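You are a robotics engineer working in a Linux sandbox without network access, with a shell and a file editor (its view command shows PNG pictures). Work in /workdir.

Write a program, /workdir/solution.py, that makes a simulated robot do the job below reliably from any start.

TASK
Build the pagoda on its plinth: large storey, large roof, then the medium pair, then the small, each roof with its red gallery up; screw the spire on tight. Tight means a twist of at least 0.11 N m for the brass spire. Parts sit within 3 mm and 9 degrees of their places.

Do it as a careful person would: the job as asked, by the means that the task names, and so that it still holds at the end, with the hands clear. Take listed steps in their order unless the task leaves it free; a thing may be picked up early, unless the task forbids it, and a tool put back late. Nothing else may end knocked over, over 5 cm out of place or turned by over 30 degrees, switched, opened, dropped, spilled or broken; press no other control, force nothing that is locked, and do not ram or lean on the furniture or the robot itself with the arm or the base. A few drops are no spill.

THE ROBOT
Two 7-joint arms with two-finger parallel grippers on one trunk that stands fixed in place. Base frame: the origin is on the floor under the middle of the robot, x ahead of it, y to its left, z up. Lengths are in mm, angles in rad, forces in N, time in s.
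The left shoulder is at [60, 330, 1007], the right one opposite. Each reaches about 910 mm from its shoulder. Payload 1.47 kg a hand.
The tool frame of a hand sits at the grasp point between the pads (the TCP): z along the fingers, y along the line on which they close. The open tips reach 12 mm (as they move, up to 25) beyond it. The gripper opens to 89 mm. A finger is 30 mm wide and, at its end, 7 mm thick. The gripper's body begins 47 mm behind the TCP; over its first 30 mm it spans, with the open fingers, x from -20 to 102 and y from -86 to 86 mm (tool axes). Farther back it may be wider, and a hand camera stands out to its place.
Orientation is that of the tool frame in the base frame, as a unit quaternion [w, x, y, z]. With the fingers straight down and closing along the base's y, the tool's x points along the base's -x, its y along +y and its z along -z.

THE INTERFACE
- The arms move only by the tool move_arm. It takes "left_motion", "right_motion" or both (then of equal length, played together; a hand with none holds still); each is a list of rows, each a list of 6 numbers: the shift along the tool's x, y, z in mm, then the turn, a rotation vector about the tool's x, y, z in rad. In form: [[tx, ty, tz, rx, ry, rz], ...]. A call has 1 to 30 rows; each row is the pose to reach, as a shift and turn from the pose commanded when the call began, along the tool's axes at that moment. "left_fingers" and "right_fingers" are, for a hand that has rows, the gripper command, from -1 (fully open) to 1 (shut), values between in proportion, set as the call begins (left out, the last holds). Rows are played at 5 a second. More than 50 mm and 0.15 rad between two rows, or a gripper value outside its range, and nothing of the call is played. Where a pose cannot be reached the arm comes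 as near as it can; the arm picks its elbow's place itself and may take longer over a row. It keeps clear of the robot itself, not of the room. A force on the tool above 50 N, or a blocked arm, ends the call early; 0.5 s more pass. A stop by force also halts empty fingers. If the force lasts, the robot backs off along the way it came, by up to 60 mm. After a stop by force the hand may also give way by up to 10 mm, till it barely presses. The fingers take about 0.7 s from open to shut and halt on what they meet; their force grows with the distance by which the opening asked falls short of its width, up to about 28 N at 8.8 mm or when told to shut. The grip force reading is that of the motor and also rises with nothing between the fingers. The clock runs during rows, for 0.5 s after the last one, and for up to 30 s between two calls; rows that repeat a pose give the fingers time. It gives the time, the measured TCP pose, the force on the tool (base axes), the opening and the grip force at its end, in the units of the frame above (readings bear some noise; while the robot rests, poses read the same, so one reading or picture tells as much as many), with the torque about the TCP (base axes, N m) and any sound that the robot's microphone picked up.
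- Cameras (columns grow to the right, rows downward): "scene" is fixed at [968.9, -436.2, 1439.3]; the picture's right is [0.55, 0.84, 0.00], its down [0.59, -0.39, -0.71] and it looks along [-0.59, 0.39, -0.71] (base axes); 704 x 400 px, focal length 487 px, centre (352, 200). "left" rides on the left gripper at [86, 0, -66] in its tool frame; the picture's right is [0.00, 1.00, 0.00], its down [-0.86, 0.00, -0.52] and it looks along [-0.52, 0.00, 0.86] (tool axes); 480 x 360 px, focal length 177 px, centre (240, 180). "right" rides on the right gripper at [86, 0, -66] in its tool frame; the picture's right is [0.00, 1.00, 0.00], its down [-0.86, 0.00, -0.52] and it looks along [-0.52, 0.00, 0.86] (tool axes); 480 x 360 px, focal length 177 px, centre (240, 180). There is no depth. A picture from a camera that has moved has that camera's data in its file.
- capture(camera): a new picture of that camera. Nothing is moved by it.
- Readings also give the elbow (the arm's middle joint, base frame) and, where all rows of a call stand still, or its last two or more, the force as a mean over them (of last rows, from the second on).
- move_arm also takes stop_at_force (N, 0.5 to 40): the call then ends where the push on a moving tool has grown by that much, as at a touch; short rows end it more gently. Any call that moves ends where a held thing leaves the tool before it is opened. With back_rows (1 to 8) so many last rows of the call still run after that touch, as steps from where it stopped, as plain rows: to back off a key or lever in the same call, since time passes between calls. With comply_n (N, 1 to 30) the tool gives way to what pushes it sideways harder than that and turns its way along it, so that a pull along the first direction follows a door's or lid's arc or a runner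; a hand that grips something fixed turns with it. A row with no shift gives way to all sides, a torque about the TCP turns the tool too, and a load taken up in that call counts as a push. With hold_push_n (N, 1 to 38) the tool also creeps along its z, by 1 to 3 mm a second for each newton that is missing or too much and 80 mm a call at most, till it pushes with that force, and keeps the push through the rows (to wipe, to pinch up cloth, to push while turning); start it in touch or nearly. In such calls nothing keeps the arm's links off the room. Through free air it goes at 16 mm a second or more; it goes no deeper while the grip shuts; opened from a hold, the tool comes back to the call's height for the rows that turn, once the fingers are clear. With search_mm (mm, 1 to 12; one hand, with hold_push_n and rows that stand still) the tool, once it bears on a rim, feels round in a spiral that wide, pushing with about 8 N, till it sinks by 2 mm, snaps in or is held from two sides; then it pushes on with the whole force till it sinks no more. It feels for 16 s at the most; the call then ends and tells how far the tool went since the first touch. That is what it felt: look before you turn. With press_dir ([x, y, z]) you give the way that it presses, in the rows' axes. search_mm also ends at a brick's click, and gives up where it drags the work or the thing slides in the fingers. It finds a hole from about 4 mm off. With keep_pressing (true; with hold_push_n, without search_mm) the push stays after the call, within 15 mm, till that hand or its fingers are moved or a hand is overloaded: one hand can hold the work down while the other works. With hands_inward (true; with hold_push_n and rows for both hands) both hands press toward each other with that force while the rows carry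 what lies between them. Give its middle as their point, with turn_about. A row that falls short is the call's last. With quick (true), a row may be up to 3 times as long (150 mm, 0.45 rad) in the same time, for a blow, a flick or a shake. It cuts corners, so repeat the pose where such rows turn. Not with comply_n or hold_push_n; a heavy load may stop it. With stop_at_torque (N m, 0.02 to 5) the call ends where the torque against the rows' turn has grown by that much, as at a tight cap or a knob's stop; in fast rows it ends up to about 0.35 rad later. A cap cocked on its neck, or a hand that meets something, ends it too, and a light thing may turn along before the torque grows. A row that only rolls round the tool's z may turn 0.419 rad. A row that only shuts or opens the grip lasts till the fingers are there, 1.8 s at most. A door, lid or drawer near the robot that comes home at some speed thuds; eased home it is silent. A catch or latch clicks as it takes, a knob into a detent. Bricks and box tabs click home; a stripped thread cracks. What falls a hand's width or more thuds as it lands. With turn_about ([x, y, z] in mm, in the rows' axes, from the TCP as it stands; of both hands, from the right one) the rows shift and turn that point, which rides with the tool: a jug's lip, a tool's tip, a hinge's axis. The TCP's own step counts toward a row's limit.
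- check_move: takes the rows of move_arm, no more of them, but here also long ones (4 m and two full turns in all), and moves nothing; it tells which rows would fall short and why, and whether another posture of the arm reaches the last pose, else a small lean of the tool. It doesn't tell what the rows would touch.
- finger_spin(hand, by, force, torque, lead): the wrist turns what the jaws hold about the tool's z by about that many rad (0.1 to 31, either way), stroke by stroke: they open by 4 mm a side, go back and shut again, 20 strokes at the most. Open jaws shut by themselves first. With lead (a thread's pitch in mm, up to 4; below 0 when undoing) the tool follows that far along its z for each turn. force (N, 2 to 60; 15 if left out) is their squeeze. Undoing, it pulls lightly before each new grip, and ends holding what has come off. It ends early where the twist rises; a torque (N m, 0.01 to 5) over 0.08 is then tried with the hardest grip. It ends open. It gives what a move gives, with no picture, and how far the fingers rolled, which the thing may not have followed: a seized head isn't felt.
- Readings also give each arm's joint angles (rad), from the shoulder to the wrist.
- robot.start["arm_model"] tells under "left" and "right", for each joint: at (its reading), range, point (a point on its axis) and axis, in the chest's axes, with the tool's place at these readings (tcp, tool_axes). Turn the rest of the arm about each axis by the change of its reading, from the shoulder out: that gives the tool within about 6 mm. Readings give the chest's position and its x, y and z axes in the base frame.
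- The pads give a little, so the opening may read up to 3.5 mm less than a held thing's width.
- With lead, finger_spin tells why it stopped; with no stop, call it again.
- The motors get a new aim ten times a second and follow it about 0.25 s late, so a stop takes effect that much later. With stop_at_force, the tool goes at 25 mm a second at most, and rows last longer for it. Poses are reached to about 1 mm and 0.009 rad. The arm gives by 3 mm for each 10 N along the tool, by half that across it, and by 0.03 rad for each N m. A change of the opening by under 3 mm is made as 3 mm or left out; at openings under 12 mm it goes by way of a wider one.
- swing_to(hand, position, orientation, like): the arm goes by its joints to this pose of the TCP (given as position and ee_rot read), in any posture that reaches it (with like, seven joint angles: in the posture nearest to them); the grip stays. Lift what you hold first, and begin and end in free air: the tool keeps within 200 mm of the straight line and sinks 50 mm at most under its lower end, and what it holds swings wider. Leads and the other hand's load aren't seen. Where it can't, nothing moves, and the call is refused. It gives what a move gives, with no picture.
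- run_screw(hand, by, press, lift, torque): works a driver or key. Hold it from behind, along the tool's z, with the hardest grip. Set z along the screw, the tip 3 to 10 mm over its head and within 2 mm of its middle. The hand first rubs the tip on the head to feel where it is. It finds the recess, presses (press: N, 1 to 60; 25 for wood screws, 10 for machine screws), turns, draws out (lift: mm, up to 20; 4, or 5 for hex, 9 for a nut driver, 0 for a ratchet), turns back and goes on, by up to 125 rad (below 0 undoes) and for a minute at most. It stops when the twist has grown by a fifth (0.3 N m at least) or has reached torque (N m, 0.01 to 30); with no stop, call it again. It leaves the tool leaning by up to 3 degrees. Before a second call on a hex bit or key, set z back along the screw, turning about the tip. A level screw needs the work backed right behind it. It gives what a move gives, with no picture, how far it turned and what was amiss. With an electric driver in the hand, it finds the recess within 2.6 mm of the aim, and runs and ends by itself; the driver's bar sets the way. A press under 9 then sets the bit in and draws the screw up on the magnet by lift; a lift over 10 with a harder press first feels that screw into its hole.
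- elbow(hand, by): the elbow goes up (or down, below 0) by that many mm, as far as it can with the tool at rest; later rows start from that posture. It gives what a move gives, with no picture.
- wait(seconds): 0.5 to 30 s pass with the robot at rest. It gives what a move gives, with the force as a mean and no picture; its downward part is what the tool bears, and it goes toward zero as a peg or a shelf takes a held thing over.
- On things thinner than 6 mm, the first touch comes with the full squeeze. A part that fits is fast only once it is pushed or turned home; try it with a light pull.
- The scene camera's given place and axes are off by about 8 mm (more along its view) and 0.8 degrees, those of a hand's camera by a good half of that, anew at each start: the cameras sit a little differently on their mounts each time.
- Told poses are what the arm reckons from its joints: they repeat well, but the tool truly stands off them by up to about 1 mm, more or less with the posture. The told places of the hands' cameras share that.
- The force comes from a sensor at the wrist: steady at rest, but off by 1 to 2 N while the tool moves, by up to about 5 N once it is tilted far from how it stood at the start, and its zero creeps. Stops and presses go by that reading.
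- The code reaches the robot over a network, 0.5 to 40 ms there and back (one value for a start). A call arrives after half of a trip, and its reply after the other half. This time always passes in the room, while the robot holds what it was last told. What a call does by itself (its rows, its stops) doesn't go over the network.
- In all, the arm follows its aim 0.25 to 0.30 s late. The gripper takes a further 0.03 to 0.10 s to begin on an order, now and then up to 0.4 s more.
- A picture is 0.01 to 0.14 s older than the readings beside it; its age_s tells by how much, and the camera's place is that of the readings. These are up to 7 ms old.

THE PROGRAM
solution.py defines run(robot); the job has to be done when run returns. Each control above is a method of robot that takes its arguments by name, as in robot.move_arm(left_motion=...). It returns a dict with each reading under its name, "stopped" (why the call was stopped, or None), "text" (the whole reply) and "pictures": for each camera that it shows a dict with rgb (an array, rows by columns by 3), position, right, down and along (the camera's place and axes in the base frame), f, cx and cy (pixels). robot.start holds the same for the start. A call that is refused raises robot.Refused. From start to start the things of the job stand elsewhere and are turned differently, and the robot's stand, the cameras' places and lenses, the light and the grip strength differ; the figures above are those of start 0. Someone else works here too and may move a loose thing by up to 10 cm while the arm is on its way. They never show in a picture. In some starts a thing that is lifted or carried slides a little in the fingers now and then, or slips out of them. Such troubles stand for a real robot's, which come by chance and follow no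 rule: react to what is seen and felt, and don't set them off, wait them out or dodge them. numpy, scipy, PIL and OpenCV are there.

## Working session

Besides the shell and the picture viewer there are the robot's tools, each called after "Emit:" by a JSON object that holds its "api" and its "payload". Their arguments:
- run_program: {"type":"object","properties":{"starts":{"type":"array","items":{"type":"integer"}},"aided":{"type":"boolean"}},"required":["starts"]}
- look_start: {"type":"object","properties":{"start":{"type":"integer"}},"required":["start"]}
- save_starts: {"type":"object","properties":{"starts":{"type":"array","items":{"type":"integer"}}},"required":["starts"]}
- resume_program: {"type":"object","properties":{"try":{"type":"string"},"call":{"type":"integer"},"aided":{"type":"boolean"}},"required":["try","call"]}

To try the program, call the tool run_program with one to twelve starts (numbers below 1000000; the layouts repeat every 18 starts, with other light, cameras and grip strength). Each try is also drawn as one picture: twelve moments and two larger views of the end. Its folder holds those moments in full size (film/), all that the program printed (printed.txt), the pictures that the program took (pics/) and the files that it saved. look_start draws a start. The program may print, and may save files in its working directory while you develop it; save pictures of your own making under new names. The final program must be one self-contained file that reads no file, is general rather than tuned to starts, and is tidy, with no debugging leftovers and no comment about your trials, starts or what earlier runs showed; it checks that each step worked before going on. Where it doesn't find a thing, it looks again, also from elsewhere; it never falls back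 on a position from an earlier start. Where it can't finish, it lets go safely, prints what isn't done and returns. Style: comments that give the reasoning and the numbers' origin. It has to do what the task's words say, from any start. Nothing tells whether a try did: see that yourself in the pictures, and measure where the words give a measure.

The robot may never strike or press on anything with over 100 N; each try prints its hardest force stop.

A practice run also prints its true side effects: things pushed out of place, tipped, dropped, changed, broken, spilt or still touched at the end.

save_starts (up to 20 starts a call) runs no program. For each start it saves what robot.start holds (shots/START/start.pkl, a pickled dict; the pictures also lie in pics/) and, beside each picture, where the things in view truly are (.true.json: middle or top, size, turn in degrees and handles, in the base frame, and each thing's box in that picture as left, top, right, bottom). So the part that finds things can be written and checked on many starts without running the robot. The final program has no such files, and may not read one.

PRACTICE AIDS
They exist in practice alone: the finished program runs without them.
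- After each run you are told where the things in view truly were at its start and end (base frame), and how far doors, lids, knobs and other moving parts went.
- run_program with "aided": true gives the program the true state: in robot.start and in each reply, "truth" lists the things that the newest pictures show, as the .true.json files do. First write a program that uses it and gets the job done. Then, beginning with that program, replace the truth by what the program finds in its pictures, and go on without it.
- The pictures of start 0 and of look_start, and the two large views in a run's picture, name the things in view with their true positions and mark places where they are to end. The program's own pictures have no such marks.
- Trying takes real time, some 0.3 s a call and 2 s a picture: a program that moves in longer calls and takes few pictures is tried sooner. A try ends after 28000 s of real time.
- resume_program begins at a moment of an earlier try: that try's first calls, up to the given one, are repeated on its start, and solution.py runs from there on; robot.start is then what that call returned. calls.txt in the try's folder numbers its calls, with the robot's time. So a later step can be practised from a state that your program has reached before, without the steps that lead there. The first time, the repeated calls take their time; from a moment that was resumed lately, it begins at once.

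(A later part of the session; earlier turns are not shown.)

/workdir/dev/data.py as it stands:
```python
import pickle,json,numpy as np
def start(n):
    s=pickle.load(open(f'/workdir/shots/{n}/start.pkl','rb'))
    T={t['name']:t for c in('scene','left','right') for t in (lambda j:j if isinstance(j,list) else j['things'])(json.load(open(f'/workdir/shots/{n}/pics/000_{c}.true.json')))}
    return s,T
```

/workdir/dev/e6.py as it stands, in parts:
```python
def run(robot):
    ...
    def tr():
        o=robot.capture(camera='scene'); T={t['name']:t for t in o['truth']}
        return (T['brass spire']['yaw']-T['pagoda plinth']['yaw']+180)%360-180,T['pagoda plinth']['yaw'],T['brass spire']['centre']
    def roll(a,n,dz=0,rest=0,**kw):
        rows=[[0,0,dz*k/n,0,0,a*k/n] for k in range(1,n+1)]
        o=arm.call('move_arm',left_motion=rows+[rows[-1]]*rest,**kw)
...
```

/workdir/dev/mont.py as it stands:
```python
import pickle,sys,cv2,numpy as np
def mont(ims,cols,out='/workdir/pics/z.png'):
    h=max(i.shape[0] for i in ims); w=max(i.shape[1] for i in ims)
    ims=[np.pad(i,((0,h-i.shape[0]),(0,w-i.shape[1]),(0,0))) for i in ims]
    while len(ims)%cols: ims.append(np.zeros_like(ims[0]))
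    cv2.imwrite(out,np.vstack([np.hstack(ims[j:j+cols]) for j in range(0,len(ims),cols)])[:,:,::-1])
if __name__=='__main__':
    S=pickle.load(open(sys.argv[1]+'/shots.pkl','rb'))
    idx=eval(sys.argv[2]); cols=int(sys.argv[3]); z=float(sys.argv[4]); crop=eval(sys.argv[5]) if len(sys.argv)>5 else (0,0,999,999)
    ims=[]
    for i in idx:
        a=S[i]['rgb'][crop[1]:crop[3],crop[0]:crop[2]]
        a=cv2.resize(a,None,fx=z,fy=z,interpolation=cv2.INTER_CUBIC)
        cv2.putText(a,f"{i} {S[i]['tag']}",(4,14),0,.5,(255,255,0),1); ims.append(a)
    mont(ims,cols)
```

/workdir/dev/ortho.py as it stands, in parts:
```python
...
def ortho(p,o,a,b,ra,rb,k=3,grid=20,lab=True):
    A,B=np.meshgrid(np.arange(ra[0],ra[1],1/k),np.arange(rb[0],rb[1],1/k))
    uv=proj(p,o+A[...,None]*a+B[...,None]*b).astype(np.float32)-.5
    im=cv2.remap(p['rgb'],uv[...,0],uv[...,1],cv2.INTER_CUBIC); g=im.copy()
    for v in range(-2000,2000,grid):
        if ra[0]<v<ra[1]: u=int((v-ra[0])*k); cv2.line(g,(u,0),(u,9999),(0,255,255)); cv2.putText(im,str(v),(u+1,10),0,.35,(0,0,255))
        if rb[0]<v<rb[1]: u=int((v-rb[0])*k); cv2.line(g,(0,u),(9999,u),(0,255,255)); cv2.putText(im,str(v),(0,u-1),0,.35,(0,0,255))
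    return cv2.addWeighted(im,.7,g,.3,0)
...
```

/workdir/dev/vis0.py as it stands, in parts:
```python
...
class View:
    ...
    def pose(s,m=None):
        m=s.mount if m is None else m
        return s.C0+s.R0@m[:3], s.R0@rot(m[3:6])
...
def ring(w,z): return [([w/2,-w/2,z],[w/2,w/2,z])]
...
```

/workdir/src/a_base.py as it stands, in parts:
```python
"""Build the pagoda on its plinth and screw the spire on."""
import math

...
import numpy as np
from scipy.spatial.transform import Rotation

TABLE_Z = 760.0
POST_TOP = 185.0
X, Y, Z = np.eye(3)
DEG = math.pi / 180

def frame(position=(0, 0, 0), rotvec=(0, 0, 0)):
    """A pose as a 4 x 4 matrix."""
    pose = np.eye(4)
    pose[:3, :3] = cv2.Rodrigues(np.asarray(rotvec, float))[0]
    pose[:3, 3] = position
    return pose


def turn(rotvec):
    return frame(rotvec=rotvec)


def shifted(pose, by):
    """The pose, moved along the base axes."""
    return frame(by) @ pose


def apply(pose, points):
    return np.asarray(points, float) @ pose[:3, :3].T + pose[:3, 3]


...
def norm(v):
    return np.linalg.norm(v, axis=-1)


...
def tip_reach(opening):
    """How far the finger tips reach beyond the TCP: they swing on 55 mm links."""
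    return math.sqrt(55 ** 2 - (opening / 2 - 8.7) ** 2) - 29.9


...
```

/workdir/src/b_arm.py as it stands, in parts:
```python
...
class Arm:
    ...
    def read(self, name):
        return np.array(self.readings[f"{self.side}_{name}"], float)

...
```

View /workdir/pics/z.png

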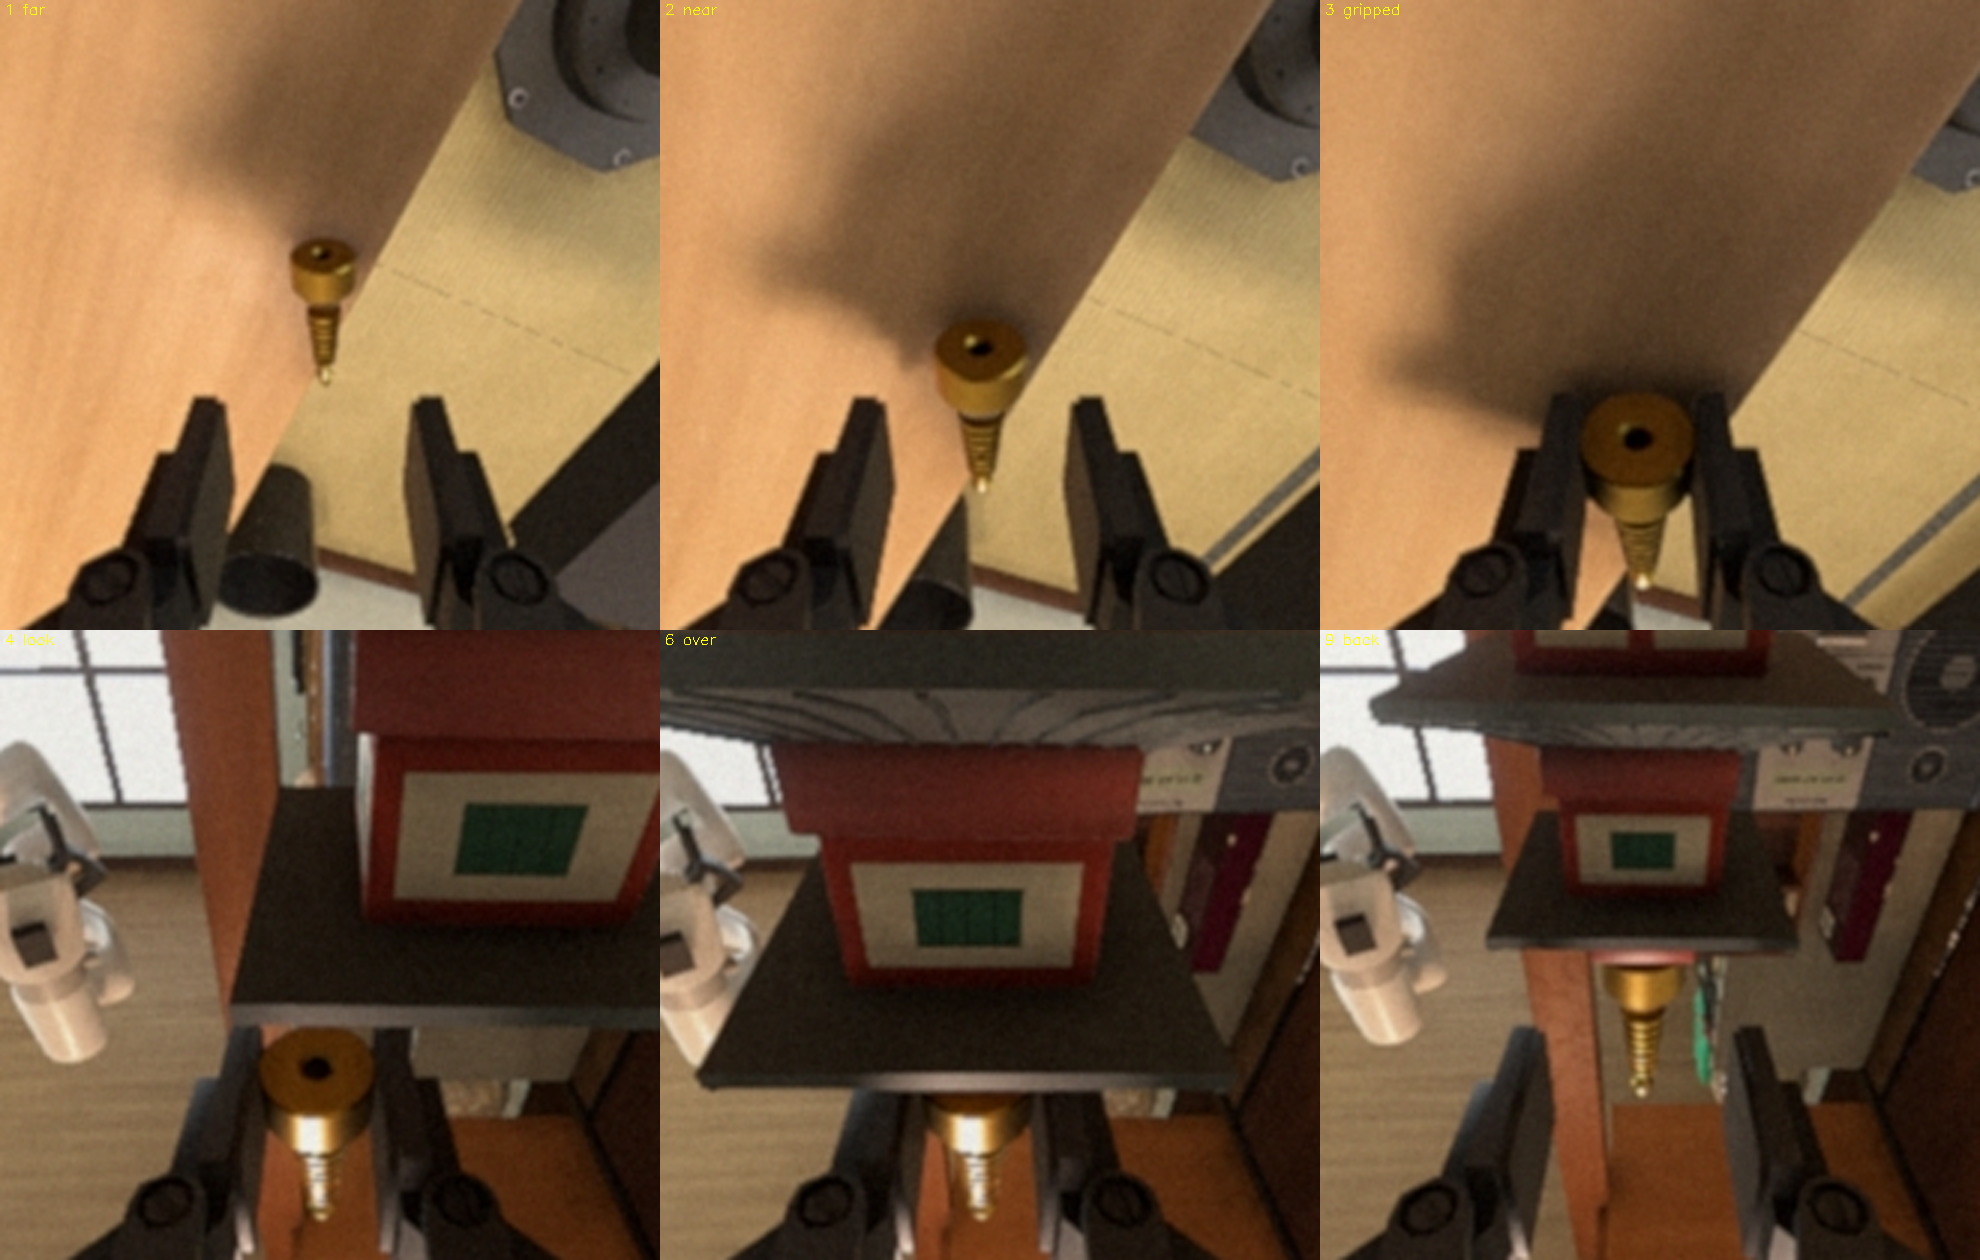

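```bash
cd /workdir && cat > dev/t.py <<'E'
import sys; sys.path.insert(0,'dev')
from data import *; import cv2
from mont import mont
from vis0 import View
from ortho import ortho
ims=[]
S=pickle.load(open('runs/005_start5/shots.pkl','rb'))
P=[start(15)[0]['pictures']['scene'],start(16)[0]['pictures']['scene'],start(12)[0]['pictures']['scene'],start(5)[0]['pictures']['left'],S[10]]
for p in P:
    rgb=p['rgb'][-330:,-560:][:300,:480]
    L=np.log(cv2.GaussianBlur(rgb.astype(np.float32),(0,0),.7)+8)
    ims+=[rgb]+[cv2.applyColorMap(np.clip(a*255,0,255).astype(np.uint8),cv2.COLORMAP_JET)[:,:,::-1] for a in ((L@[1,-2,1]+1)/2,(L@[1,0,-1]+.25)/2)]
for i in (1,2): ims[i][:10]=cv2.applyColorMap(np.tile(np.linspace(0,255,480).astype(np.uint8),(10,1)),cv2.COLORMAP_JET)[:,:,::-1]
mont(ims,3,'pics/a.png')
S=pickle.load(open('runs/003_start8/shots.pkl','rb')); Ms,Q=pickle.load(open('dev/cal8.pkl','rb'))
t=S[0]['truth']['brass spire']; print(t)
d=np.radians(t['yaw']-90); a=np.array([np.cos(d),np.sin(d),-.14]); a/=np.linalg.norm(a); c=np.array(t['centre']); ims=[]
for i in sorted(range(1,24),key=lambda i:np.linalg.norm(S[i]['position']-c))[:6]:
    m=Ms[i-1]; C,R=View(S[i],m).pose(); p=dict(S[i],position=C,right=R[:,0],down=R[:,1],along=R[:,2])
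    b=np.cross(a,C-c); print(i,np.linalg.norm(C-c),a@(C-c)/np.linalg.norm(C-c)); b/=np.linalg.norm(b)
    ims.append(ortho(p,c-35*a,a,b,(-12,78),(-20,20),k=8,grid=10))
mont(ims,2)
E
python3 dev/t.py
```

```text
{'name': 'brass spire', 'centre': [459.0, 89.0, 769.0], 'size': [26.0, 25.0, 70.0], 'yaw': -92.0, 'tilt': 99, 'foot_top_z': [751.0, 787.0]}
13 125.3240299071679 0.274035371377502
15 130.55438744925343 0.5755679382065337
14 140.81167110710874 0.19502052556815766
22 166.2277181967224 0.2760601979008799
10 175.8805787068267 0.2030547520072975
23 179.94728038344775 0.6132881847130702
```

View /workdir/pics/a.png

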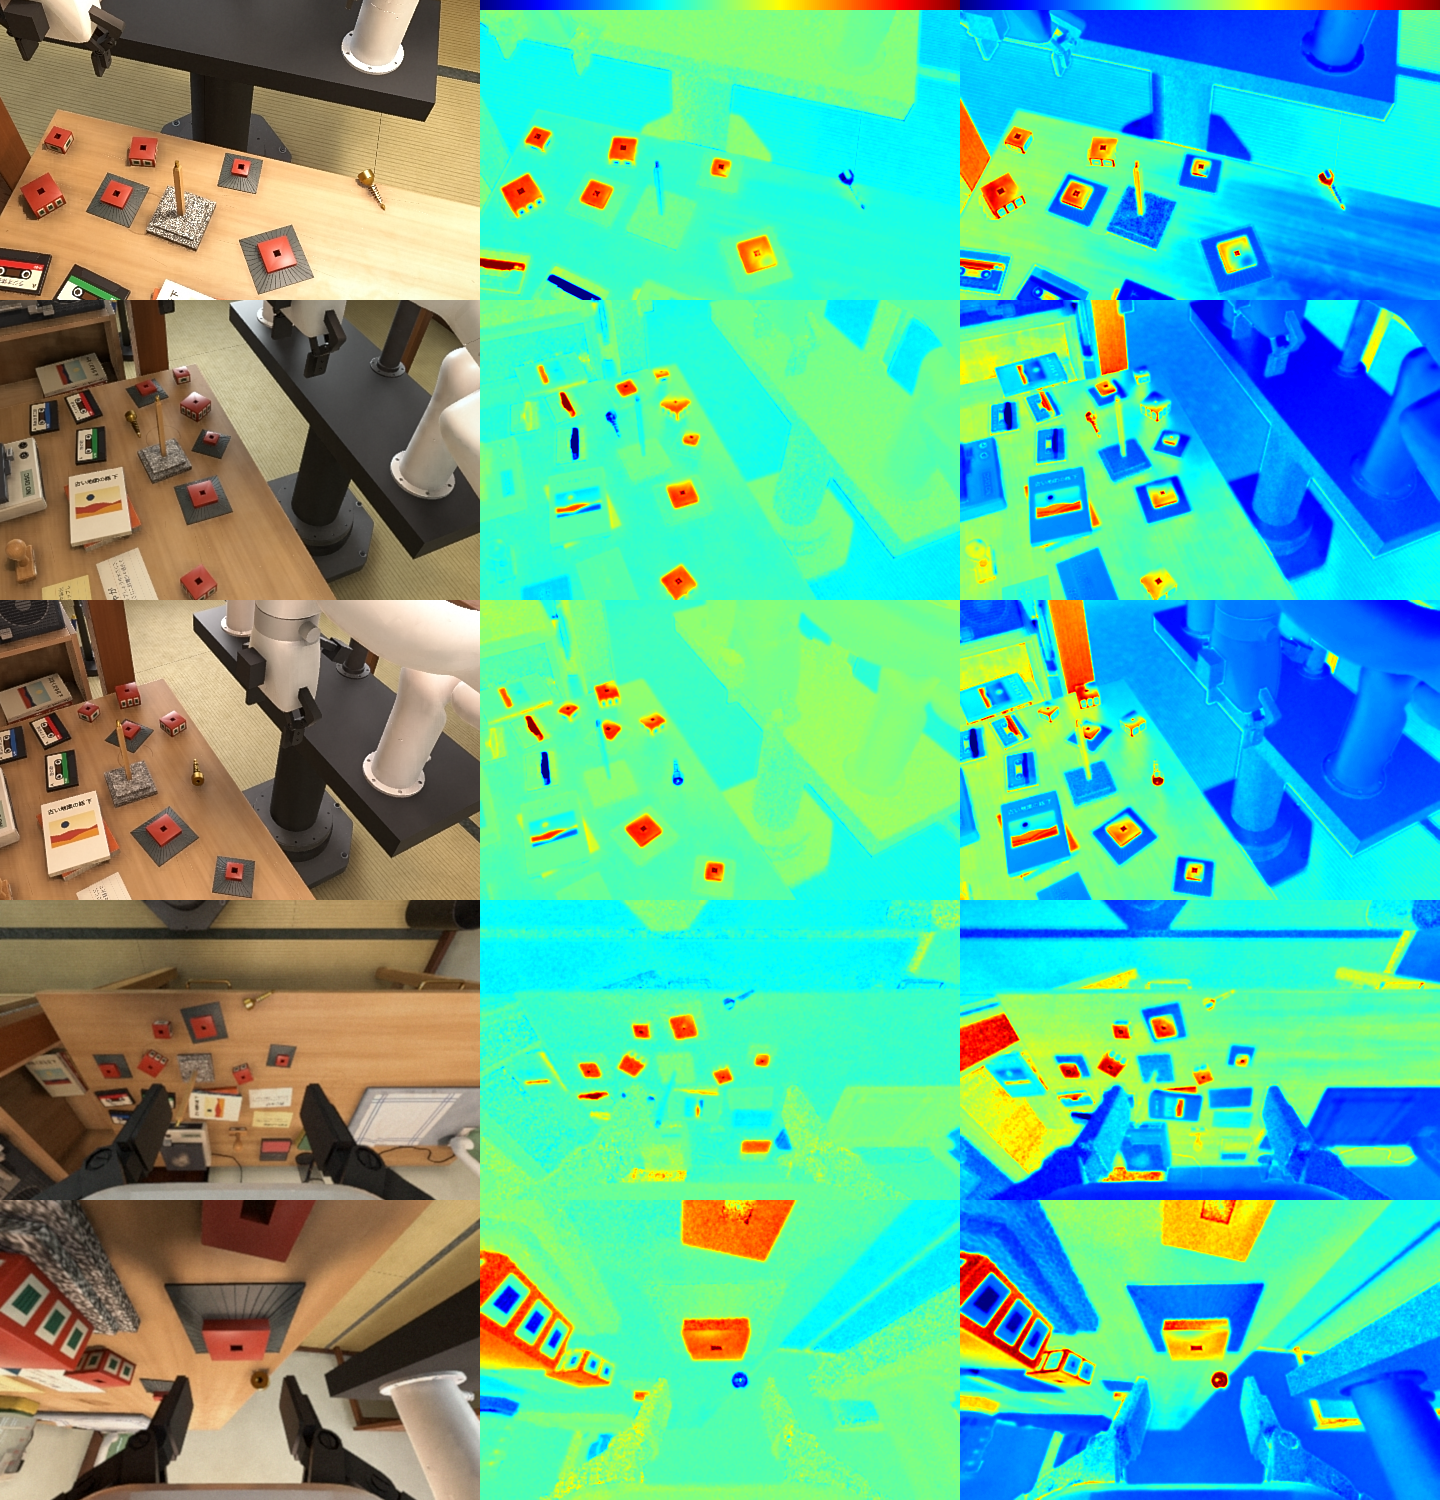

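View /workdir/pics/z.png

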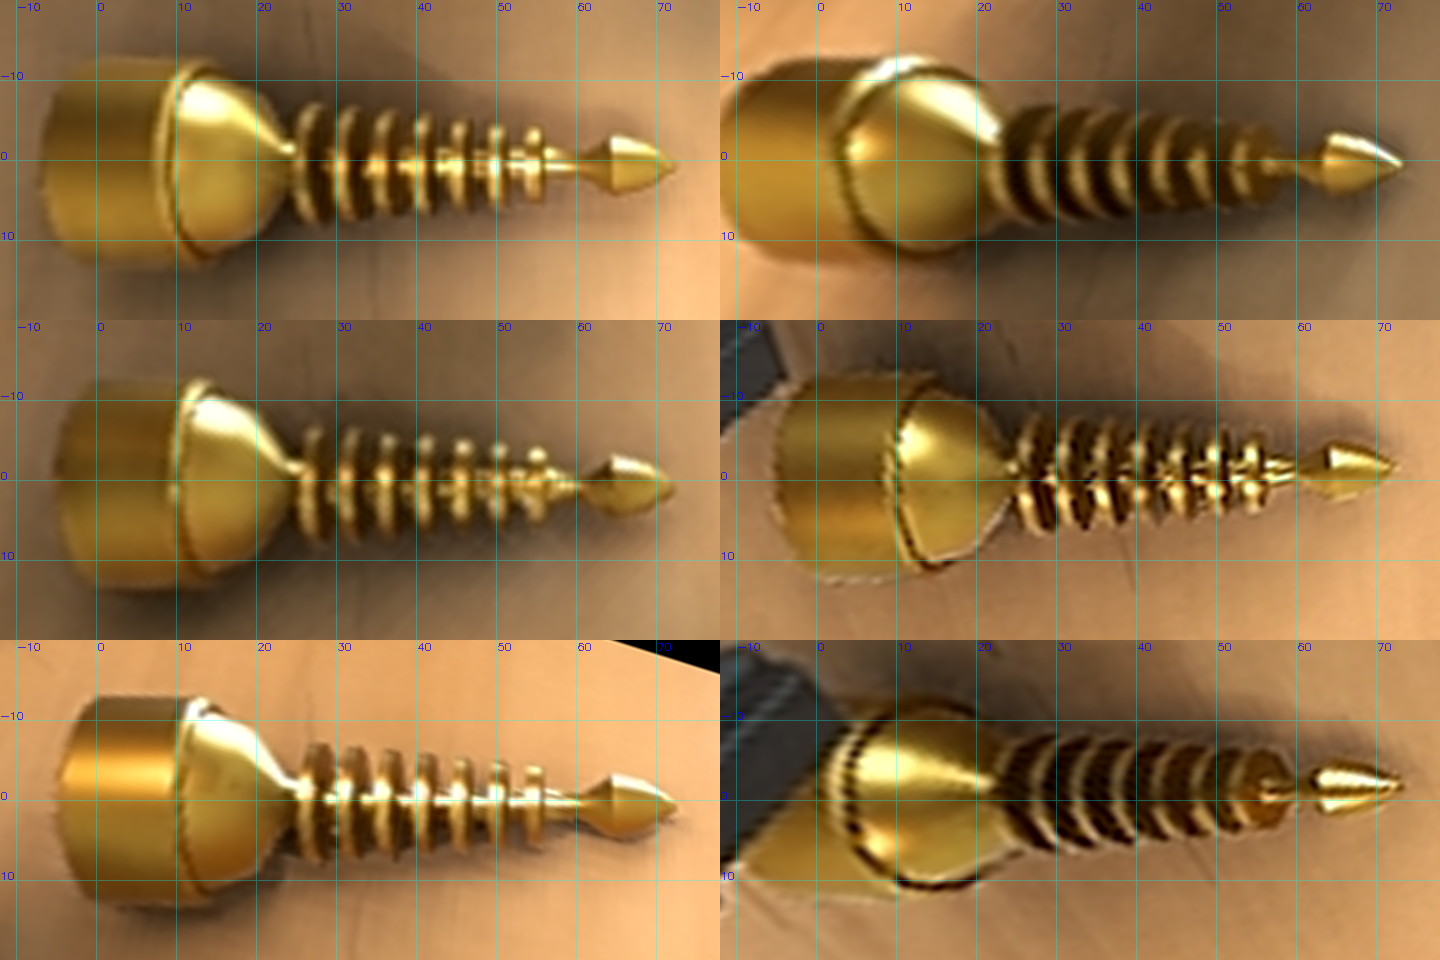

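```bash
cd /workdir
cat > src/c1_shapes.py <<'E'
# ---- The things. Sizes in mm, measured in close pictures and between the fingers.

RED, TILE, STONE, BRASS, WINDOW, WOOD = range(6)
HOLE = 11.0


def spaced(length, pitch, least=1):
    """Shares from 0 to 1 that divide a length evenly, ends left out."""
    count = max(least, round(length / pitch))
    return (np.arange(count)[:, None] + 0.5) / count


class Shape:
    """What a thing looks like: painted spots, points on its edges, and solids that hide."""

    def __init__(self):
        self.solids = []  # planes of convex bodies: normal, offset
        self.spots = np.zeros((0, 7))  # place, normal times area, paint
        self.edges = np.zeros((0, 13))  # place, tangent, both faces' normals, outline only

    def edge(self, a, b, normal, other, outline=False):
        length = norm(b - a)
        rest = np.r_[(b - a) / length, normal, other, outline]
        places = a + spaced(length, 3) * (b - a)
        self.edges = np.r_[self.edges, np.c_[places, np.tile(rest, (len(places), 1))]]

    def face(self, corners, normal, paint, pitch):
        a, b, c, d = corners
        for up in spaced(norm(c + d - a - b) / 2, pitch):
            left, right = a + up * (d - a), b + up * (c - b)
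            places = left + spaced(norm(right - left), pitch) * (right - left)
            rest = np.r_[normal * pitch * norm(right - left) / len(places), paint]
            self.spots = np.r_[self.spots, np.c_[places, np.tile(rest, (len(places), 1))]]

    def outline(self, corners, normal, paint=None):
        """A figure drawn on a face, and the paint inside it."""
        for a, b in zip(corners, np.roll(corners, -1, 0)):
            self.edge(a, b, normal, normal)
        places = self.spots[:, :3]
        inside = ((places > corners.min(0) - 0.1) & (places < corners.max(0) + 0.1)).all(1)
        if paint is not None:
            self.spots[inside, 6] = paint

    def block(self, low, high, paint, sides=4, rims=(0, 1)):
        """An upright frustum between two (width, height); with many sides it is round."""
        rings = polygon(*low, sides), polygon(*high, sides)
        normals = np.cross(np.roll(rings[0], -1, 0) - rings[0], rings[1] - rings[0])
        normals /= norm(normals)[:, None]
        self.solids.append(np.r_[np.c_[normals, (normals * rings[0]).sum(1)],
                                 [[0, 0, -1, -low[1]], [0, 0, 1, high[1]]]])
        pitch = 3 + low[0] / 20
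        for k, normal in enumerate(normals):
            (a, b), (d, c) = (ring[[k, (k + 1) % sides]] for ring in rings)
            self.edge(a, d, normal, normals[k - 1], sides > 4)
            if 0 in rims:
                self.edge(a, b, normal, -Z)
            if 1 in rims:
                self.edge(d, c, normal, Z)
            if paint != WOOD:
                self.face((a, b, c, d), normal, paint, pitch)
                self.face((a, b, a * Z, a * Z), -Z, paint, pitch)
                self.face((d, c, d * Z, d * Z), Z, paint, pitch)

    def add(self, other, height):
        """Put another shape on top, and forget what is then buried."""
        self.solids += [np.c_[planes[:, :3], planes[:, 3] + height * planes[:, 2]]
                        for planes in other.solids]
        self.spots = np.r_[self.spots, other.spots + height * np.eye(7)[2]]
        self.edges = np.r_[self.edges, other.edges + height * np.eye(13)[2]]
        outside = self.spots[:, :3] + 0.5 * self.spots[:, 3:6] / norm(self.spots[:, 3:6])[:, None]
        self.spots = self.spots[~hidden(outside, outside, self.solids)]
        self.edges = self.edges[~hidden(self.edges[:, :3], self.edges[:, :3], self.solids)]
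        return self


def polygon(width, height, sides):
    angles = (np.arange(sides) - 0.5) * 2 * math.pi / sides
    radius = width / 2 / math.cos(math.pi / sides)
    return np.c_[radius * np.cos(angles), radius * np.sin(angles), np.full(sides, height)]


def box(low, high):
    return np.c_[np.r_[np.eye(3), -np.eye(3)], np.r_[high, np.negative(low)]]


def hidden(points, eye, solids, grow=-0.2):
    """Which points have a solid between them and the eye?"""
    result = np.zeros(len(points), bool)
    for planes in solids:
        height = points @ planes[:, :3].T - planes[:, 3] - grow
        slope = (eye - points) @ planes[:, :3].T + 1e-9
        crossing = -height / slope
        enter = np.where(slope < 0, crossing, 0).max(1, initial=0)
        result |= enter < np.where(slope > 0, crossing, 1).min(1, initial=1)
    return result


def storey_shape(width, height, windows, window, pane):
    """A red block; on each side windows at these places, with frame and pane of these sizes."""
    shape = Shape()
    shape.block((width, 0), (width, height), RED)
    shape.outline(polygon(HOLE, height, 4), Z)
    shape.outline(polygon(HOLE, 0, 4), -Z)
    for side in (turn(k * 90 * DEG * Z) for k in range(4)):
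        for middle, size in itertools.product(windows, (window, pane)):
            corners = polygon(1, 0, 4)[:, [2, 0, 1]] * (0, *size) + (width / 2, middle, height / 2)
            shape.outline(apply(side, corners), side[:3, 0], WINDOW)
    return shape


def roof_shape(width, gallery):
    shape = Shape()
    shape.block((width, 0), (width, 2), TILE)
    shape.block((width, 2), (gallery - 2, 12), TILE, rims=())
    shape.block((gallery, 12), (gallery, 23), RED)
    shape.outline(polygon(HOLE, 23, 4), Z)
    shape.outline(polygon(HOLE, 0, 4), -Z)
    return Shape().add(shape, 0)


def plinth_shape():
    shape = Shape()
    shape.block((88, 0), (88, 12), STONE)
    shape.block((70, 12), (70, 22), STONE)
    shape.block((10, 22), (10, 165), WOOD, rims=())
    shape.block((10, 165), (6.6, 170), WOOD, rims=())
    shape.block((6, 170), (6, 183), BRASS, 16, rims=())
    shape.block((6, 183), (3.5, POST_TOP), BRASS, 16, rims=(1,))
    return Shape().add(shape, 0)


def spire_shape():
    shape = Shape()
    shape.block((25.2, 0), (25.2, 14), BRASS, 20)
    shape.outline(polygon(6.6, 0, 12), -Z)
    for low, high in (((23, 14), (15, 21)), ((15, 21), (5, 24)), ((14.5, 26), (9, 55)),
                      ((4, 61), (7.5, 65)), ((7.5, 65), (2, 71))):
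        shape.block(low, high, BRASS, 12, rims=())
    return Shape().add(shape, 0)


class Estimate:
    """A pose and its uncertainty: shift and turn along the axes that it is given in."""

    def __init__(self, pose, doubt):
        self.set(pose, doubt)

    def set(self, pose, doubt):
        self.pose, self.covariance = pose, np.diag(np.square(doubt))


class Thing(Estimate):
    """A part. Its pose is in the base frame or, while it is held, in the holder's tool frame."""

    def __init__(self, name, shape, width, height, grip, paint, rests):
        super().__init__(None, np.ones(6))
        self.name, self.shape, self.paint = name, shape, paint
        self.width, self.height, self.grip = width, height, grip
        self.holder = None
        # The ways it can lie on the table: tipped about its y, its middle over the origin.
        self.rests = []
        for tipped in (turn(angle * DEG * Y) @ frame(-height / 2 * Z) for angle in rests):
            lowest = apply(tipped, shape.edges[:, :3])[:, 2].min()
            self.rests.append(shifted(tipped, (TABLE_Z - lowest) * Z))

    @property
    def middle(self):
        return apply(self.pose, self.height / 2 * Z)

    @property
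    def bounds(self):
        return (self.pose @ frame(self.height / 2 * Z),
                np.array([self.width, self.width, self.height]) / 2)


def make_things():
    """The plinth, the six parts in their order, and the spire."""
    def storey(size, width, height, *windows):
        return Thing(size + " storey", storey_shape(width, height, *windows),
                     width, height, width, RED, (0, 90))

    def roof(size, width, gallery):
        leaning = 180 - math.atan2(21, (width - gallery) / 2) / DEG
        return Thing(size + " roof", roof_shape(width, gallery),
                     width, 23, gallery, RED, (0, 180, leaning))

    return [Thing("plinth", plinth_shape(), 88, 22, 0, STONE, (0,)),
            storey("large", 52, 32, (-15.6, 0, 15.6), (10.4, 21.5), (7.3, 12.5)),
            roof("large", 92, 48),
            storey("medium", 44, 28, (-9.8, 9.8), (15.8, 19.2), (9, 10.5)),
            roof("medium", 80, 40),
            storey("small", 36, 25, (0,), (28.5, 16.5), (14.5, 9.8)),
            roof("small", 68, 28),
            Thing("spire", spire_shape(), 26, 70, 25.3, BRASS, (99, 0))]


E
cat > src/c2_vision.py <<'E'
# ---- Seeing

FLAT = np.array([1, 1, 0, 0, 0, 1])  # the ways in which a thing on the table can move


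def ramp(values, zero, one):
    return np.clip((values - zero) / (one - zero), 0, 1)


def blur(image, pixels):
    return cv2.GaussianBlur(image, (0, 0), pixels)


def lookup(image, pixels, interpolation=cv2.INTER_LINEAR):
    """The image's values at a 2D array of pixel places; 0 outside it."""
    return cv2.remap(image, pixels.astype(np.float32), None, interpolation)


def nudged(pose, twists):
    """Copies of a pose, each shifted and then turned about its own origin."""
    poses = np.tile(pose, (len(twists), 1, 1))
    poses[:, :3, :3] = Rotation.from_rotvec(twists[:, 3:]).as_matrix() @ pose[:3, :3]
    poses[:, :3, 3] += twists[:, :3]
    return poses


class View:
    """A picture, prepared for matching shapes. mount corrects the camera's told place."""

    def __init__(self, picture, mount, arm=None):
        self.rgb = picture["rgb"].astype(np.float32)
        self.mount, self.f = mount, picture["f"]
        self.centre = np.array([picture["cx"], picture["cy"]]) - 0.5
        self.told = frame(picture["position"], Rotation.from_matrix(np.transpose(
            [picture["right"], picture["down"], picture["along"]])).as_rotvec())
        self.hand, self.cover = np.eye(4), []
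        if arm:
            pad, tip = arm.opening / 2, tip_reach(arm.opening)
            finger = [box((-15, pad, tip - 40), (15, pad + 8, tip)),
                      box((-17, pad + 2, -60), (17, pad + 16, tip - 17)),
                      box((-20, pad + 4, -90), (20, 90, tip - 33))]
            self.hand = arm.pose
            self.cover = [box((-36, -70, -150), (36, 70, -45)), *finger,
                          *(planes * (1, -1, 1, 1) for planes in finger)]
        # Ratios of the channels don't change with the light's strength. Redness: red paint
        # 0.55, table -0.1, brass -0.6. Warmth: grey 0.2, floor 0.45, table 0.7, brass 1.3.
        red, green, blue = np.log(blur(self.rgb, 0.7) + 8).transpose(2, 0, 1)
        redness, warmth = red - 2 * green + blue, red - blue
        painted = ramp(redness, 0.03, 0.3) * ramp(warmth, 0.15, 0.35)
        grey = ramp(warmth, 0.6, 0.35) * (1 - painted)
        self.wood = ramp(warmth, 0.4, 0.55) * ramp(warmth, 1.1, 0.9) * (
            ramp(redness, -0.24, -0.17) * ramp(redness, 0.1, 0))
        self.paints = {RED: painted, TILE: grey * ramp(green, 5.3, 4.9), WINDOW: 1 - painted,
                       STONE: grey * ramp(blur(green, 2), 3.3, 3.8) * ramp(blur(green, 2), 5.45, 5.25),
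                       BRASS: ramp(warmth - redness, 0.95, 1.35) * ramp(redness, -0.15, -0.3)}
        # Edge directions as doubled angles: the same for both polarities, 0 in speckle.
        smooth = blur(self.rgb, 0.6)
        dx, dy = (cv2.Sobel(smooth, -1, *order, scale=1 / 8) for order in ((1, 0), (0, 1)))
        floor = (2 + 0.06 * smooth.mean(2)) ** 2
        self.slopes = np.dstack([(dx * dx - dy * dy).sum(2), 2 * (dx * dy).sum(2)])
        self.slopes /= (0.5 * (dx * dx + dy * dy).sum(2) + 0.5 * cv2.dilate((dx * dx + dy * dy).sum(2), None) + floor)[..., None]

    @property
    def pose(self):
        return self.told @ self.mount.pose

    def seen_from(self, thing):
        """The camera's pose in the frame that the thing's pose is given in."""
        return np.linalg.inv(self.hand) @ self.pose if thing.holder else self.pose

    def pixels(self, points):
        """Where points, given in the camera's axes, show."""
        return self.centre + self.f * points[..., :2] / np.maximum(points[..., 2:], 1)

    def on_plane(self, pixels, height):
        """The points at this height that show at these pixels."""
        rays = np.c_[(pixels - self.centre) / self.f, np.ones(len(pixels))] @ self.pose[:3, :3].T
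        eye = self.pose[:3, 3]
        return eye + rays * (height - eye[2]) / np.minimum(rays[:, 2:], -0.05)


class Sighting(Estimate):
    """A thing's shape, fitted to one picture."""

    def __init__(self, view, thing, pose, doubt, others=()):
        super().__init__(pose, doubt)
        self.view, self.thing, self.eye = view, thing, view.seen_from(thing)
        self.screens = [(view.hand, view.cover)] + [
            (view.hand @ other.pose if other.holder else other.pose, other.shape.solids)
            for other in others if other is not thing and other.pose is not None]
        self.quality = 0.0
        self.select()

    def select(self):
        """Keep the spots and edge points that can show at the present pose."""
        view, shape = self.view, self.thing.shape
        to_camera = np.linalg.inv(self.eye) @ self.pose
        eye = np.linalg.inv(to_camera)[:3, 3]

        def unhidden(rows):
            points = apply(to_camera, rows[:, :3])
            keep = (np.abs(view.pixels(points) - view.centre) < view.centre - 4).all(1)
            keep &= ~hidden(rows[:, :3], eye, shape.solids)
            for pose, solids in self.screens:
                local = np.linalg.inv(pose) @ view.pose
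                keep &= ~hidden(apply(local, points), local[:3, 3], solids, 0.5)
            return rows[keep]

        edges, spots = shape.edges, shape.spots
        one, two = (((eye - edges[:, :3]) * edges[:, k:k + 3]).sum(1) > 0 for k in (6, 9))
        self.edges = unhidden(edges[np.where(edges[:, 12], one ^ two, one | two)])
        rays = eye - spots[:, :3]
        spots = np.c_[spots, (rays * spots[:, 3:6]).sum(1) / norm(rays) ** 3]
        spots = spots[spots[:, 7] > 0]
        self.spots = unhidden(spots[RANDOM.permutation(len(spots))[:250]])
        return len(self.edges) > 15 and len(self.spots) > 15

    def project(self, poses, edges):
        """Pixels of edge points, and the edges' directions there, for many poses."""
        to_camera = np.linalg.inv(self.eye) @ poses
        axes = to_camera[:, :3, :3].transpose(0, 2, 1)
        points = edges[:, :3] @ axes + to_camera[:, None, :3, 3]
        pixels = self.view.pixels(points)
        along = self.view.pixels(points + 0.1 * edges[:, 3:6] @ axes) - pixels
        return pixels, along / (norm(along)[..., None] + 1e-9)

    def paint_match(self, poses):
        """The share of the thing's picture that has the right paint, less the rest."""
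        to_camera = np.linalg.inv(self.eye) @ poses
        pixels = self.view.pixels(self.spots[:, :3] @ to_camera[:, :3, :3].transpose(0, 2, 1)
                                  + to_camera[:, None, :3, 3])
        total = weights = 0
        for paint in np.unique(self.spots[:, 6]):
            mine = self.spots[:, 6] == paint
            areas = self.spots[mine, 7] / math.sqrt(self.spots[mine, 7].sum())
            total = total + lookup(self.view.paints[int(paint)], pixels[:, mine]) @ areas
            weights += areas.sum()
        return total / weights

    def match(self, poses):
        pixels, along = self.project(poses, self.edges[::1 + len(self.edges) // 250])
        slopes = lookup(self.view.slopes, pixels)
        u, v = along[..., 0], along[..., 1]
        agree = slopes[..., 0] * (v * v - u * u) - slopes[..., 1] * 2 * u * v
        return agree.mean(1) + 1.5 * self.paint_match(poses)

    def search(self, spread, rounds=6, count=150):
        """Random search that narrows down on the best tenth of each round."""
        covariance = np.diag(np.square(spread))
        for _ in range(rounds):
            if not self.select():
                return -1
            twists = RANDOM.multivariate_normal(np.zeros(6), covariance, count)
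            twists[0] = 0
            poses = nudged(self.pose, twists)
            scores = self.match(poses)
            best = np.argsort(-scores)[:count // 10]
            self.pose, away = poses[best[0]], twists[best] - twists[best[0]]
            covariance = 0.1 * covariance + 0.6 * away.T @ away / len(away)
        return scores.max()

    def trace(self, reach):
        """Across each edge point, find the nearest clear step in colour, to a part of a pixel."""
        (pixels,), (along,) = self.project(self.pose[None], self.edges)
        across = along[:, ::-1] * (1, -1)
        offsets = np.arange(-reach - 1, reach + 1.1, 0.25)
        line = pixels[:, None] + offsets[:, None] * across[:, None]
        colours = sum(lookup(self.view.rgb, line + k * along[:, None], cv2.INTER_CUBIC)
                      for k in (-1, 0, 1)) / 3
        steps = norm(colours[:, 6:] - colours[:, :-6])
        steps /= 5 + 0.1 * colours.mean((1, 2))[:, None]  # 1 is about the grain
        before, at, after, offsets = steps[:, :-2], steps[:, 1:-1], steps[:, 2:], offsets[4:-4]
        peaks = np.where((at > before) & (at >= after) & (at > 1), np.sqrt(at), 0)
        best = np.arange(len(at)), (peaks * np.exp(-(offsets / reach) ** 2)).argmax(1)
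        bend = np.minimum(before[best] - 2 * at[best] + after[best], -1e-6)
        offset = offsets[best[1]] + 0.125 * (before[best] - after[best]) / bend
        found = peaks[best] > 0
        self.points, self.across = self.edges[found, :3], across[found]
        self.pixels = (pixels + offset[:, None] * across)[found]
        self.weights = ramp(at[best][found], 0.5, 3)
        return np.mean(found * np.exp(-(np.minimum(np.abs(offset), 9) / 0.7) ** 2))

    def misses(self, pose):
        """How far the traced edges lie off, and how that changes with the pose and the mount."""
        view = self.view
        eye = view.seen_from(self.thing)
        arms = self.points @ pose[:3, :3].T
        points = (arms + pose[:3, 3] - eye[:3, 3]) @ eye[:3, :3]
        misses = ((view.pixels(points) - self.pixels) * self.across).sum(1)
        depth = np.maximum(points[:, 2:], 1)
        pull = view.f / depth * np.c_[self.across, -(self.across * points[:, :2] / depth).sum(1)]
        on_thing = pull @ eye[:3, :3].T
        return (misses, np.c_[on_thing, np.cross(arms, on_thing)],
                -np.c_[pull, np.cross(points, pull)])

    def refine(self):
        """Settle the pose on the traced edges and judge the fit, from 0 to 1."""
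        covariance = self.covariance
        for reach in (2.5, 1.5):
            if not self.select():
                return self
            self.trace(reach)
            adjust([(self, self)], soft=reach / 3)
            self.covariance = covariance
        self.support, self.colour = self.trace(1.5), self.paint_match(self.pose[None])[0]
        self.quality = self.support * self.colour
        return self


def adjust(pairs, mounts=(), soft=0.5):
    """Robust least squares: move the estimates of (sighting, estimate) pairs, and the mounts.

    Neighbouring edge points err alike, so a sighting counts as 30 points good to 0.3 pixels.
    """
    estimates = list(dict.fromkeys([estimate for _, estimate in pairs] + list(mounts)))
    slots = {estimate: slice(6 * k, 6 * k + 6) for k, estimate in enumerate(estimates)}
    prior = np.linalg.inv(block_diag(*(estimate.covariance for estimate in estimates)))
    moved = np.zeros(len(prior))
    for width in soft * np.array([8, 4, 2, 1, 1, 1] if len(pairs) > 1 else [2, 1, 1]):
        normal, slope = prior.copy(), prior @ moved
        for sighting, estimate in pairs:
            misses, by_pose, by_mount = sighting.misses(estimate.pose)
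            rows = np.zeros((len(misses), len(prior)))
            rows[:, slots[estimate]] = by_pose
            if sighting.view.mount in slots:
                rows[:, slots[sighting.view.mount]] = by_mount
            weights = sighting.weights / (1 + (misses / width) ** 2)
            weights *= 30 / max(30, len(misses)) / 0.3 ** 2
            normal += rows.T * weights @ rows
            slope += rows.T * weights @ misses
        step = -np.linalg.solve(normal, slope)
        moved += step
        for estimate, slot in slots.items():
            estimate.pose = nudged(estimate.pose, step[None, slot])[0]
    covariance = np.linalg.inv(normal)
    for estimate, slot in slots.items():
        estimate.covariance = covariance[slot, slot]


def blobs(view, paint, height, region):
    """Middles of the patches of a paint that lie within the region (two corners) of the table."""
    x, y = np.meshgrid(*(np.arange(low, high, 3.0) for low, high in np.transpose(region)))
    grid = np.dstack([x, y, np.full_like(x, TABLE_Z + height)])
    plan = lookup(view.paints[paint], view.pixels(apply(np.linalg.inv(view.pose), grid)))
    size = {RED: 3, BRASS: 3}.get(paint, 8)
    patch = blur(plan, size) - 0.7 * blur(plan, 2 * size)
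    peaks = (patch == cv2.dilate(patch, np.ones((2 * size + 5,) * 2))) & (patch > 0.08)
    return grid[peaks][np.argsort(-patch[peaks])][:14] * (1, 1, 0)


def candidates(view, thing, region, rests):
    """Fit the thing to every patch that it may be; the best fits come first."""
    found = []
    for rest in rests:
        paint = TILE if thing.paint == RED and rest[2, 2] < -0.5 else thing.paint
        square = thing.paint != BRASS and abs(rest[2, 2]) > 0.99
        for place in blobs(view, paint, 22 if paint == RED else 12, region):
            best, score = None, 0.9
            for yaw in np.arange(0, 90 if square else 360, 45) * DEG:
                sighting = Sighting(view, thing, frame(place, yaw * Z) @ rest,
                                    (5, 5, 1, 0.01, 0.01, 0.2))
                value = sighting.search(FLAT * (7, 7, 0, 0, 0, 0.25), 2, 100)
                if value > score:
                    best, score = sighting, value
            if best:
                best.search(FLAT * (3, 3, 0, 0, 0, 0.12), 3, 100)
                found.append(best.refine())
    return sorted(found, key=lambda sighting: -sighting.quality)


E
sed -i 's/^import math$/import itertools\nimport math/; s/^from scipy.spatial.transform/from scipy.linalg import block_diag\nfrom scipy.optimize import linear_sum_assignment\nfrom scipy.spatial.transform/; s/^DEG = math.pi \/ 180/DEG = math.pi \/ 180\nRANDOM = np.random.default_rng(0)/' src/a_base.py
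cat >> dev/data.py <<'E'
import glob,time,cv2,sys
from mont import mont
np.set_printoptions(precision=2,suppress=True,linewidth=200)
for _f in sorted(glob.glob('/workdir/src/*.py')): exec(compile(open(_f).read(),_f,'exec'))
def tname(t): return {'plinth':'pagoda plinth','spire':'brass spire'}.get(t.name) or t.name.replace(' ',' pagoda ')
def draw(view,sights,z=3,crop=None):
    im=cv2.resize(view.rgb.astype(np.uint8),None,fx=z,fy=z,interpolation=cv2.INTER_CUBIC); al=[]
    for s in sights:
        px=s.project(s.pose[None],s.edges)[0][0]; al.append(px)
        for u in px: cv2.circle(im,tuple(np.round((u+.5)*z-.5).astype(int).tolist()),1,(0,255,0),-1)
        if len(px): cv2.putText(im,'%s %.2f'%(s.thing.name[:9],s.quality),tuple((px.min(0)*z).astype(int).tolist()),0,.5,(0,255,255),1)
    if crop:
        c=np.concatenate(al+[view.centre[None]*1.0] if not sum(map(len,al)) else al); c=((c.min(0)+c.max(0))/2*z).astype(int); c=np.clip(c-crop//2,0,np.array(im.shape[1::-1])-crop); im=im[c[1]:c[1]+crop,c[0]:c[0]+crop]
    return im
E
cat > dev/t1.py <<'E'
import sys; sys.path.insert(0,'/workdir/dev')
from data import *
t0=time.time(); things=make_things(); print(time.time()-t0,[(len(t.shape.spots),len(t.shape.edges)) for t in things])
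cam=sys.argv[1]
for n in eval(sys.argv[2]):
    s,T=start(n); t0=time.time(); v=View(s['pictures'][cam],Estimate(np.eye(4),np.ones(6)))
    b=T['pagoda plinth']['centre']; reg=[(b[0]-220,b[1]-300),(b[0]+200,b[1]+550)]
    out=[]
    for t in things:
        c=candidates(v,t,reg,t.rests[:1]); tr=np.array(T[tname(t)]['centre'][:2])
        d=[norm(apply(k.pose,t.height/2*Z)[:2]-tr) for k in c]
        good=[k for k,e in zip(c,d) if e<42]; bad=[k for k,e in zip(c,d) if e>=42]
        out.append('%s %s/%.2f'%(t.name[0]+t.name.split()[-1][:2],'%.2f(%.2f)'%(good[0].quality,good[0].colour) if good else ' -------- ',bad[0].quality if bad else 0)+('!' if not good or bad and bad[0].quality>good[0].quality else ' '))
    print('%2d'%n,' '.join(out),'%.1fs'%(time.time()-t0))
E
export OMP_NUM_THREADS=1; python3 dev/t1.py scene "range(18)"
```

```text
0.12997007369995117 [(572, 740), (402, 596), (444, 472), (288, 476), (408, 412), (283, 348), (352, 348), (372, 368)]
 0 ppl 0.68(0.88)/0.16  lst 0.57(0.87)/0.28  lro 0.68(0.90)/0.27  mst 0.63(0.85)/0.46  mro 0.68(0.91)/0.48  sst 0.59(0.87)/0.46  sro 0.56(0.80)/0.46  ssp 0.70(0.86)/0.00  3.1s
 1 ppl 0.61(0.80)/0.22  lst 0.63(0.87)/0.44  lro 0.75(0.93)/0.27  mst 0.66(0.88)/0.55  mro 0.77(0.91)/0.41  sst 0.60(0.87)/0.49  sro 0.63(0.82)/0.51  ssp 0.68(0.83)/0.55  1.7s
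 2 ppl 0.54(0.76)/0.25  lst 0.64(0.87)/0.46  lro 0.81(0.93)/0.32  mst 0.78(0.88)/0.45  mro 0.65(0.88)/0.39  sst 0.72(0.83)/0.50  sro 0.63(0.87)/0.45  ssp 0.35(0.55)/0.22  2.5s
 3 ppl 0.47(0.62)/0.17  lst 0.73(0.90)/0.46  lro 0.72(0.86)/0.21  mst 0.71(0.86)/0.55  mro 0.71(0.87)/0.45  sst 0.65(0.90)/0.56  sro 0.69(0.81)/0.43  ssp 0.54(0.65)/0.00  3.2s
 4 ppl 0.60(0.85)/0.25  lst 0.51(0.89)/0.30  lro 0.74(0.90)/0.16  mst 0.57(0.86)/0.40  mro 0.73(0.91)/0.45  sst 0.59(0.89)/0.42  sro 0.67(0.86)/0.39  ssp 0.53(0.80)/0.00  3.4s
 5 ppl 0.63(0.83)/0.27  lst 0.54(0.80)/0.34  lro 0.76(0.92)/0.35  mst 0.69(0.89)/0.44  mro 0.71(0.87)/0.43  sst 0.68(0.87)/0.49  sro 0.80(0.93)/0.47  ssp  -------- /0.35! 2.3s
 6 ppl 0.62(0.89)/0.28  lst 0.61(0.90)/0.43  lro 0.79(0.93)/0.21  mst 0.72(0.84)/0.50  mro 0.80(0.97)/0.45  sst 0.67(0.86)/0.47  sro 0.79(0.96)/0.47  ssp 0.43(0.59)/0.00  2.7s
 7 ppl 0.63(0.84)/0.00  lst 0.63(0.85)/0.29  lro 0.72(0.92)/0.30  mst 0.63(0.88)/0.47  mro 0.68(0.86)/0.42  sst 0.77(0.88)/0.48  sro 0.68(0.88)/0.39  ssp 0.37(0.50)/0.26  3.4s
 8 ppl 0.70(0.91)/0.25  lst 0.66(0.86)/0.46  lro 0.77(0.94)/0.32  mst 0.69(0.89)/0.48  mro 0.72(0.91)/0.41  sst 0.71(0.87)/0.51  sro 0.74(0.93)/0.45  ssp 0.65(0.86)/0.43  3.5s
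 9 ppl 0.64(0.84)/0.33  lst 0.62(0.87)/0.32  lro 0.77(0.91)/0.39  mst 0.67(0.85)/0.53  mro 0.75(0.93)/0.40  sst 0.65(0.90)/0.50  sro 0.68(0.86)/0.49  ssp 0.33(0.53)/0.00  3.2s
10 ppl 0.67(0.89)/0.18  lst 0.66(0.88)/0.41  lro 0.71(0.90)/0.31  mst 0.71(0.85)/0.53  mro 0.76(0.92)/0.41  sst 0.80(0.94)/0.55  sro 0.69(0.86)/0.51  ssp 0.44(0.65)/0.65! 3.2s
11 ppl 0.66(0.90)/0.44  lst 0.65(0.90)/0.34  lro 0.77(0.95)/0.25  mst 0.67(0.87)/0.50  mro 0.79(0.94)/0.41  sst 0.67(0.90)/0.50  sro 0.74(0.91)/0.48  ssp 0.75(0.89)/0.00  3.5s
12 ppl 0.59(0.85)/0.21  lst 0.67(0.83)/0.35  lro 0.78(0.92)/0.23  mst 0.62(0.79)/0.53  mro 0.42(0.65)/0.36  sst 0.58(0.83)/0.54  sro 0.74(0.91)/0.34  ssp  -------- /0.27! 4.7s
13 ppl 0.59(0.81)/0.20  lst 0.48(0.71)/0.36  lro 0.63(0.89)/0.00  mst 0.77(0.89)/0.44  mro 0.31(0.54)/0.52! sst 0.78(0.96)/0.55  sro 0.51(0.84)/0.47  ssp 0.57(0.66)/0.35  4.4s
14 ppl 0.62(0.78)/0.31  lst 0.65(0.87)/0.37  lro 0.71(0.86)/0.19  mst 0.70(0.87)/0.47  mro 0.74(0.89)/0.42  sst 0.62(0.89)/0.58  sro  -------- /0.37! ssp 0.41(0.68)/0.00  4.4s
15 ppl 0.70(0.89)/0.16  lst 0.83(0.93)/0.37  lro 0.64(0.85)/0.33  mst 0.72(0.89)/0.46  mro 0.70(0.94)/0.42  sst 0.71(0.88)/0.63  sro 0.65(0.84)/0.44  ssp  -------- /0.32! 2.4s
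16 ppl 0.64(0.85)/0.20  lst 0.48(0.69)/0.30  lro 0.73(0.94)/0.35  mst 0.63(0.89)/0.48  mro 0.63(0.84)/0.38  sst 0.45(0.66)/0.56! sro 0.61(0.85)/0.46  ssp 0.65(0.82)/0.29  3.1s
17 ppl 0.50(0.75)/0.18  lst 0.53(0.84)/0.35  lro 0.66(0.91)/0.23  mst 0.59(0.88)/0.47  mro 0.59(0.83)/0.44  sst 0.55(0.84)/0.47  sro 0.43(0.64)/0.44! ssp  -------- /0.25! 3.5s
```

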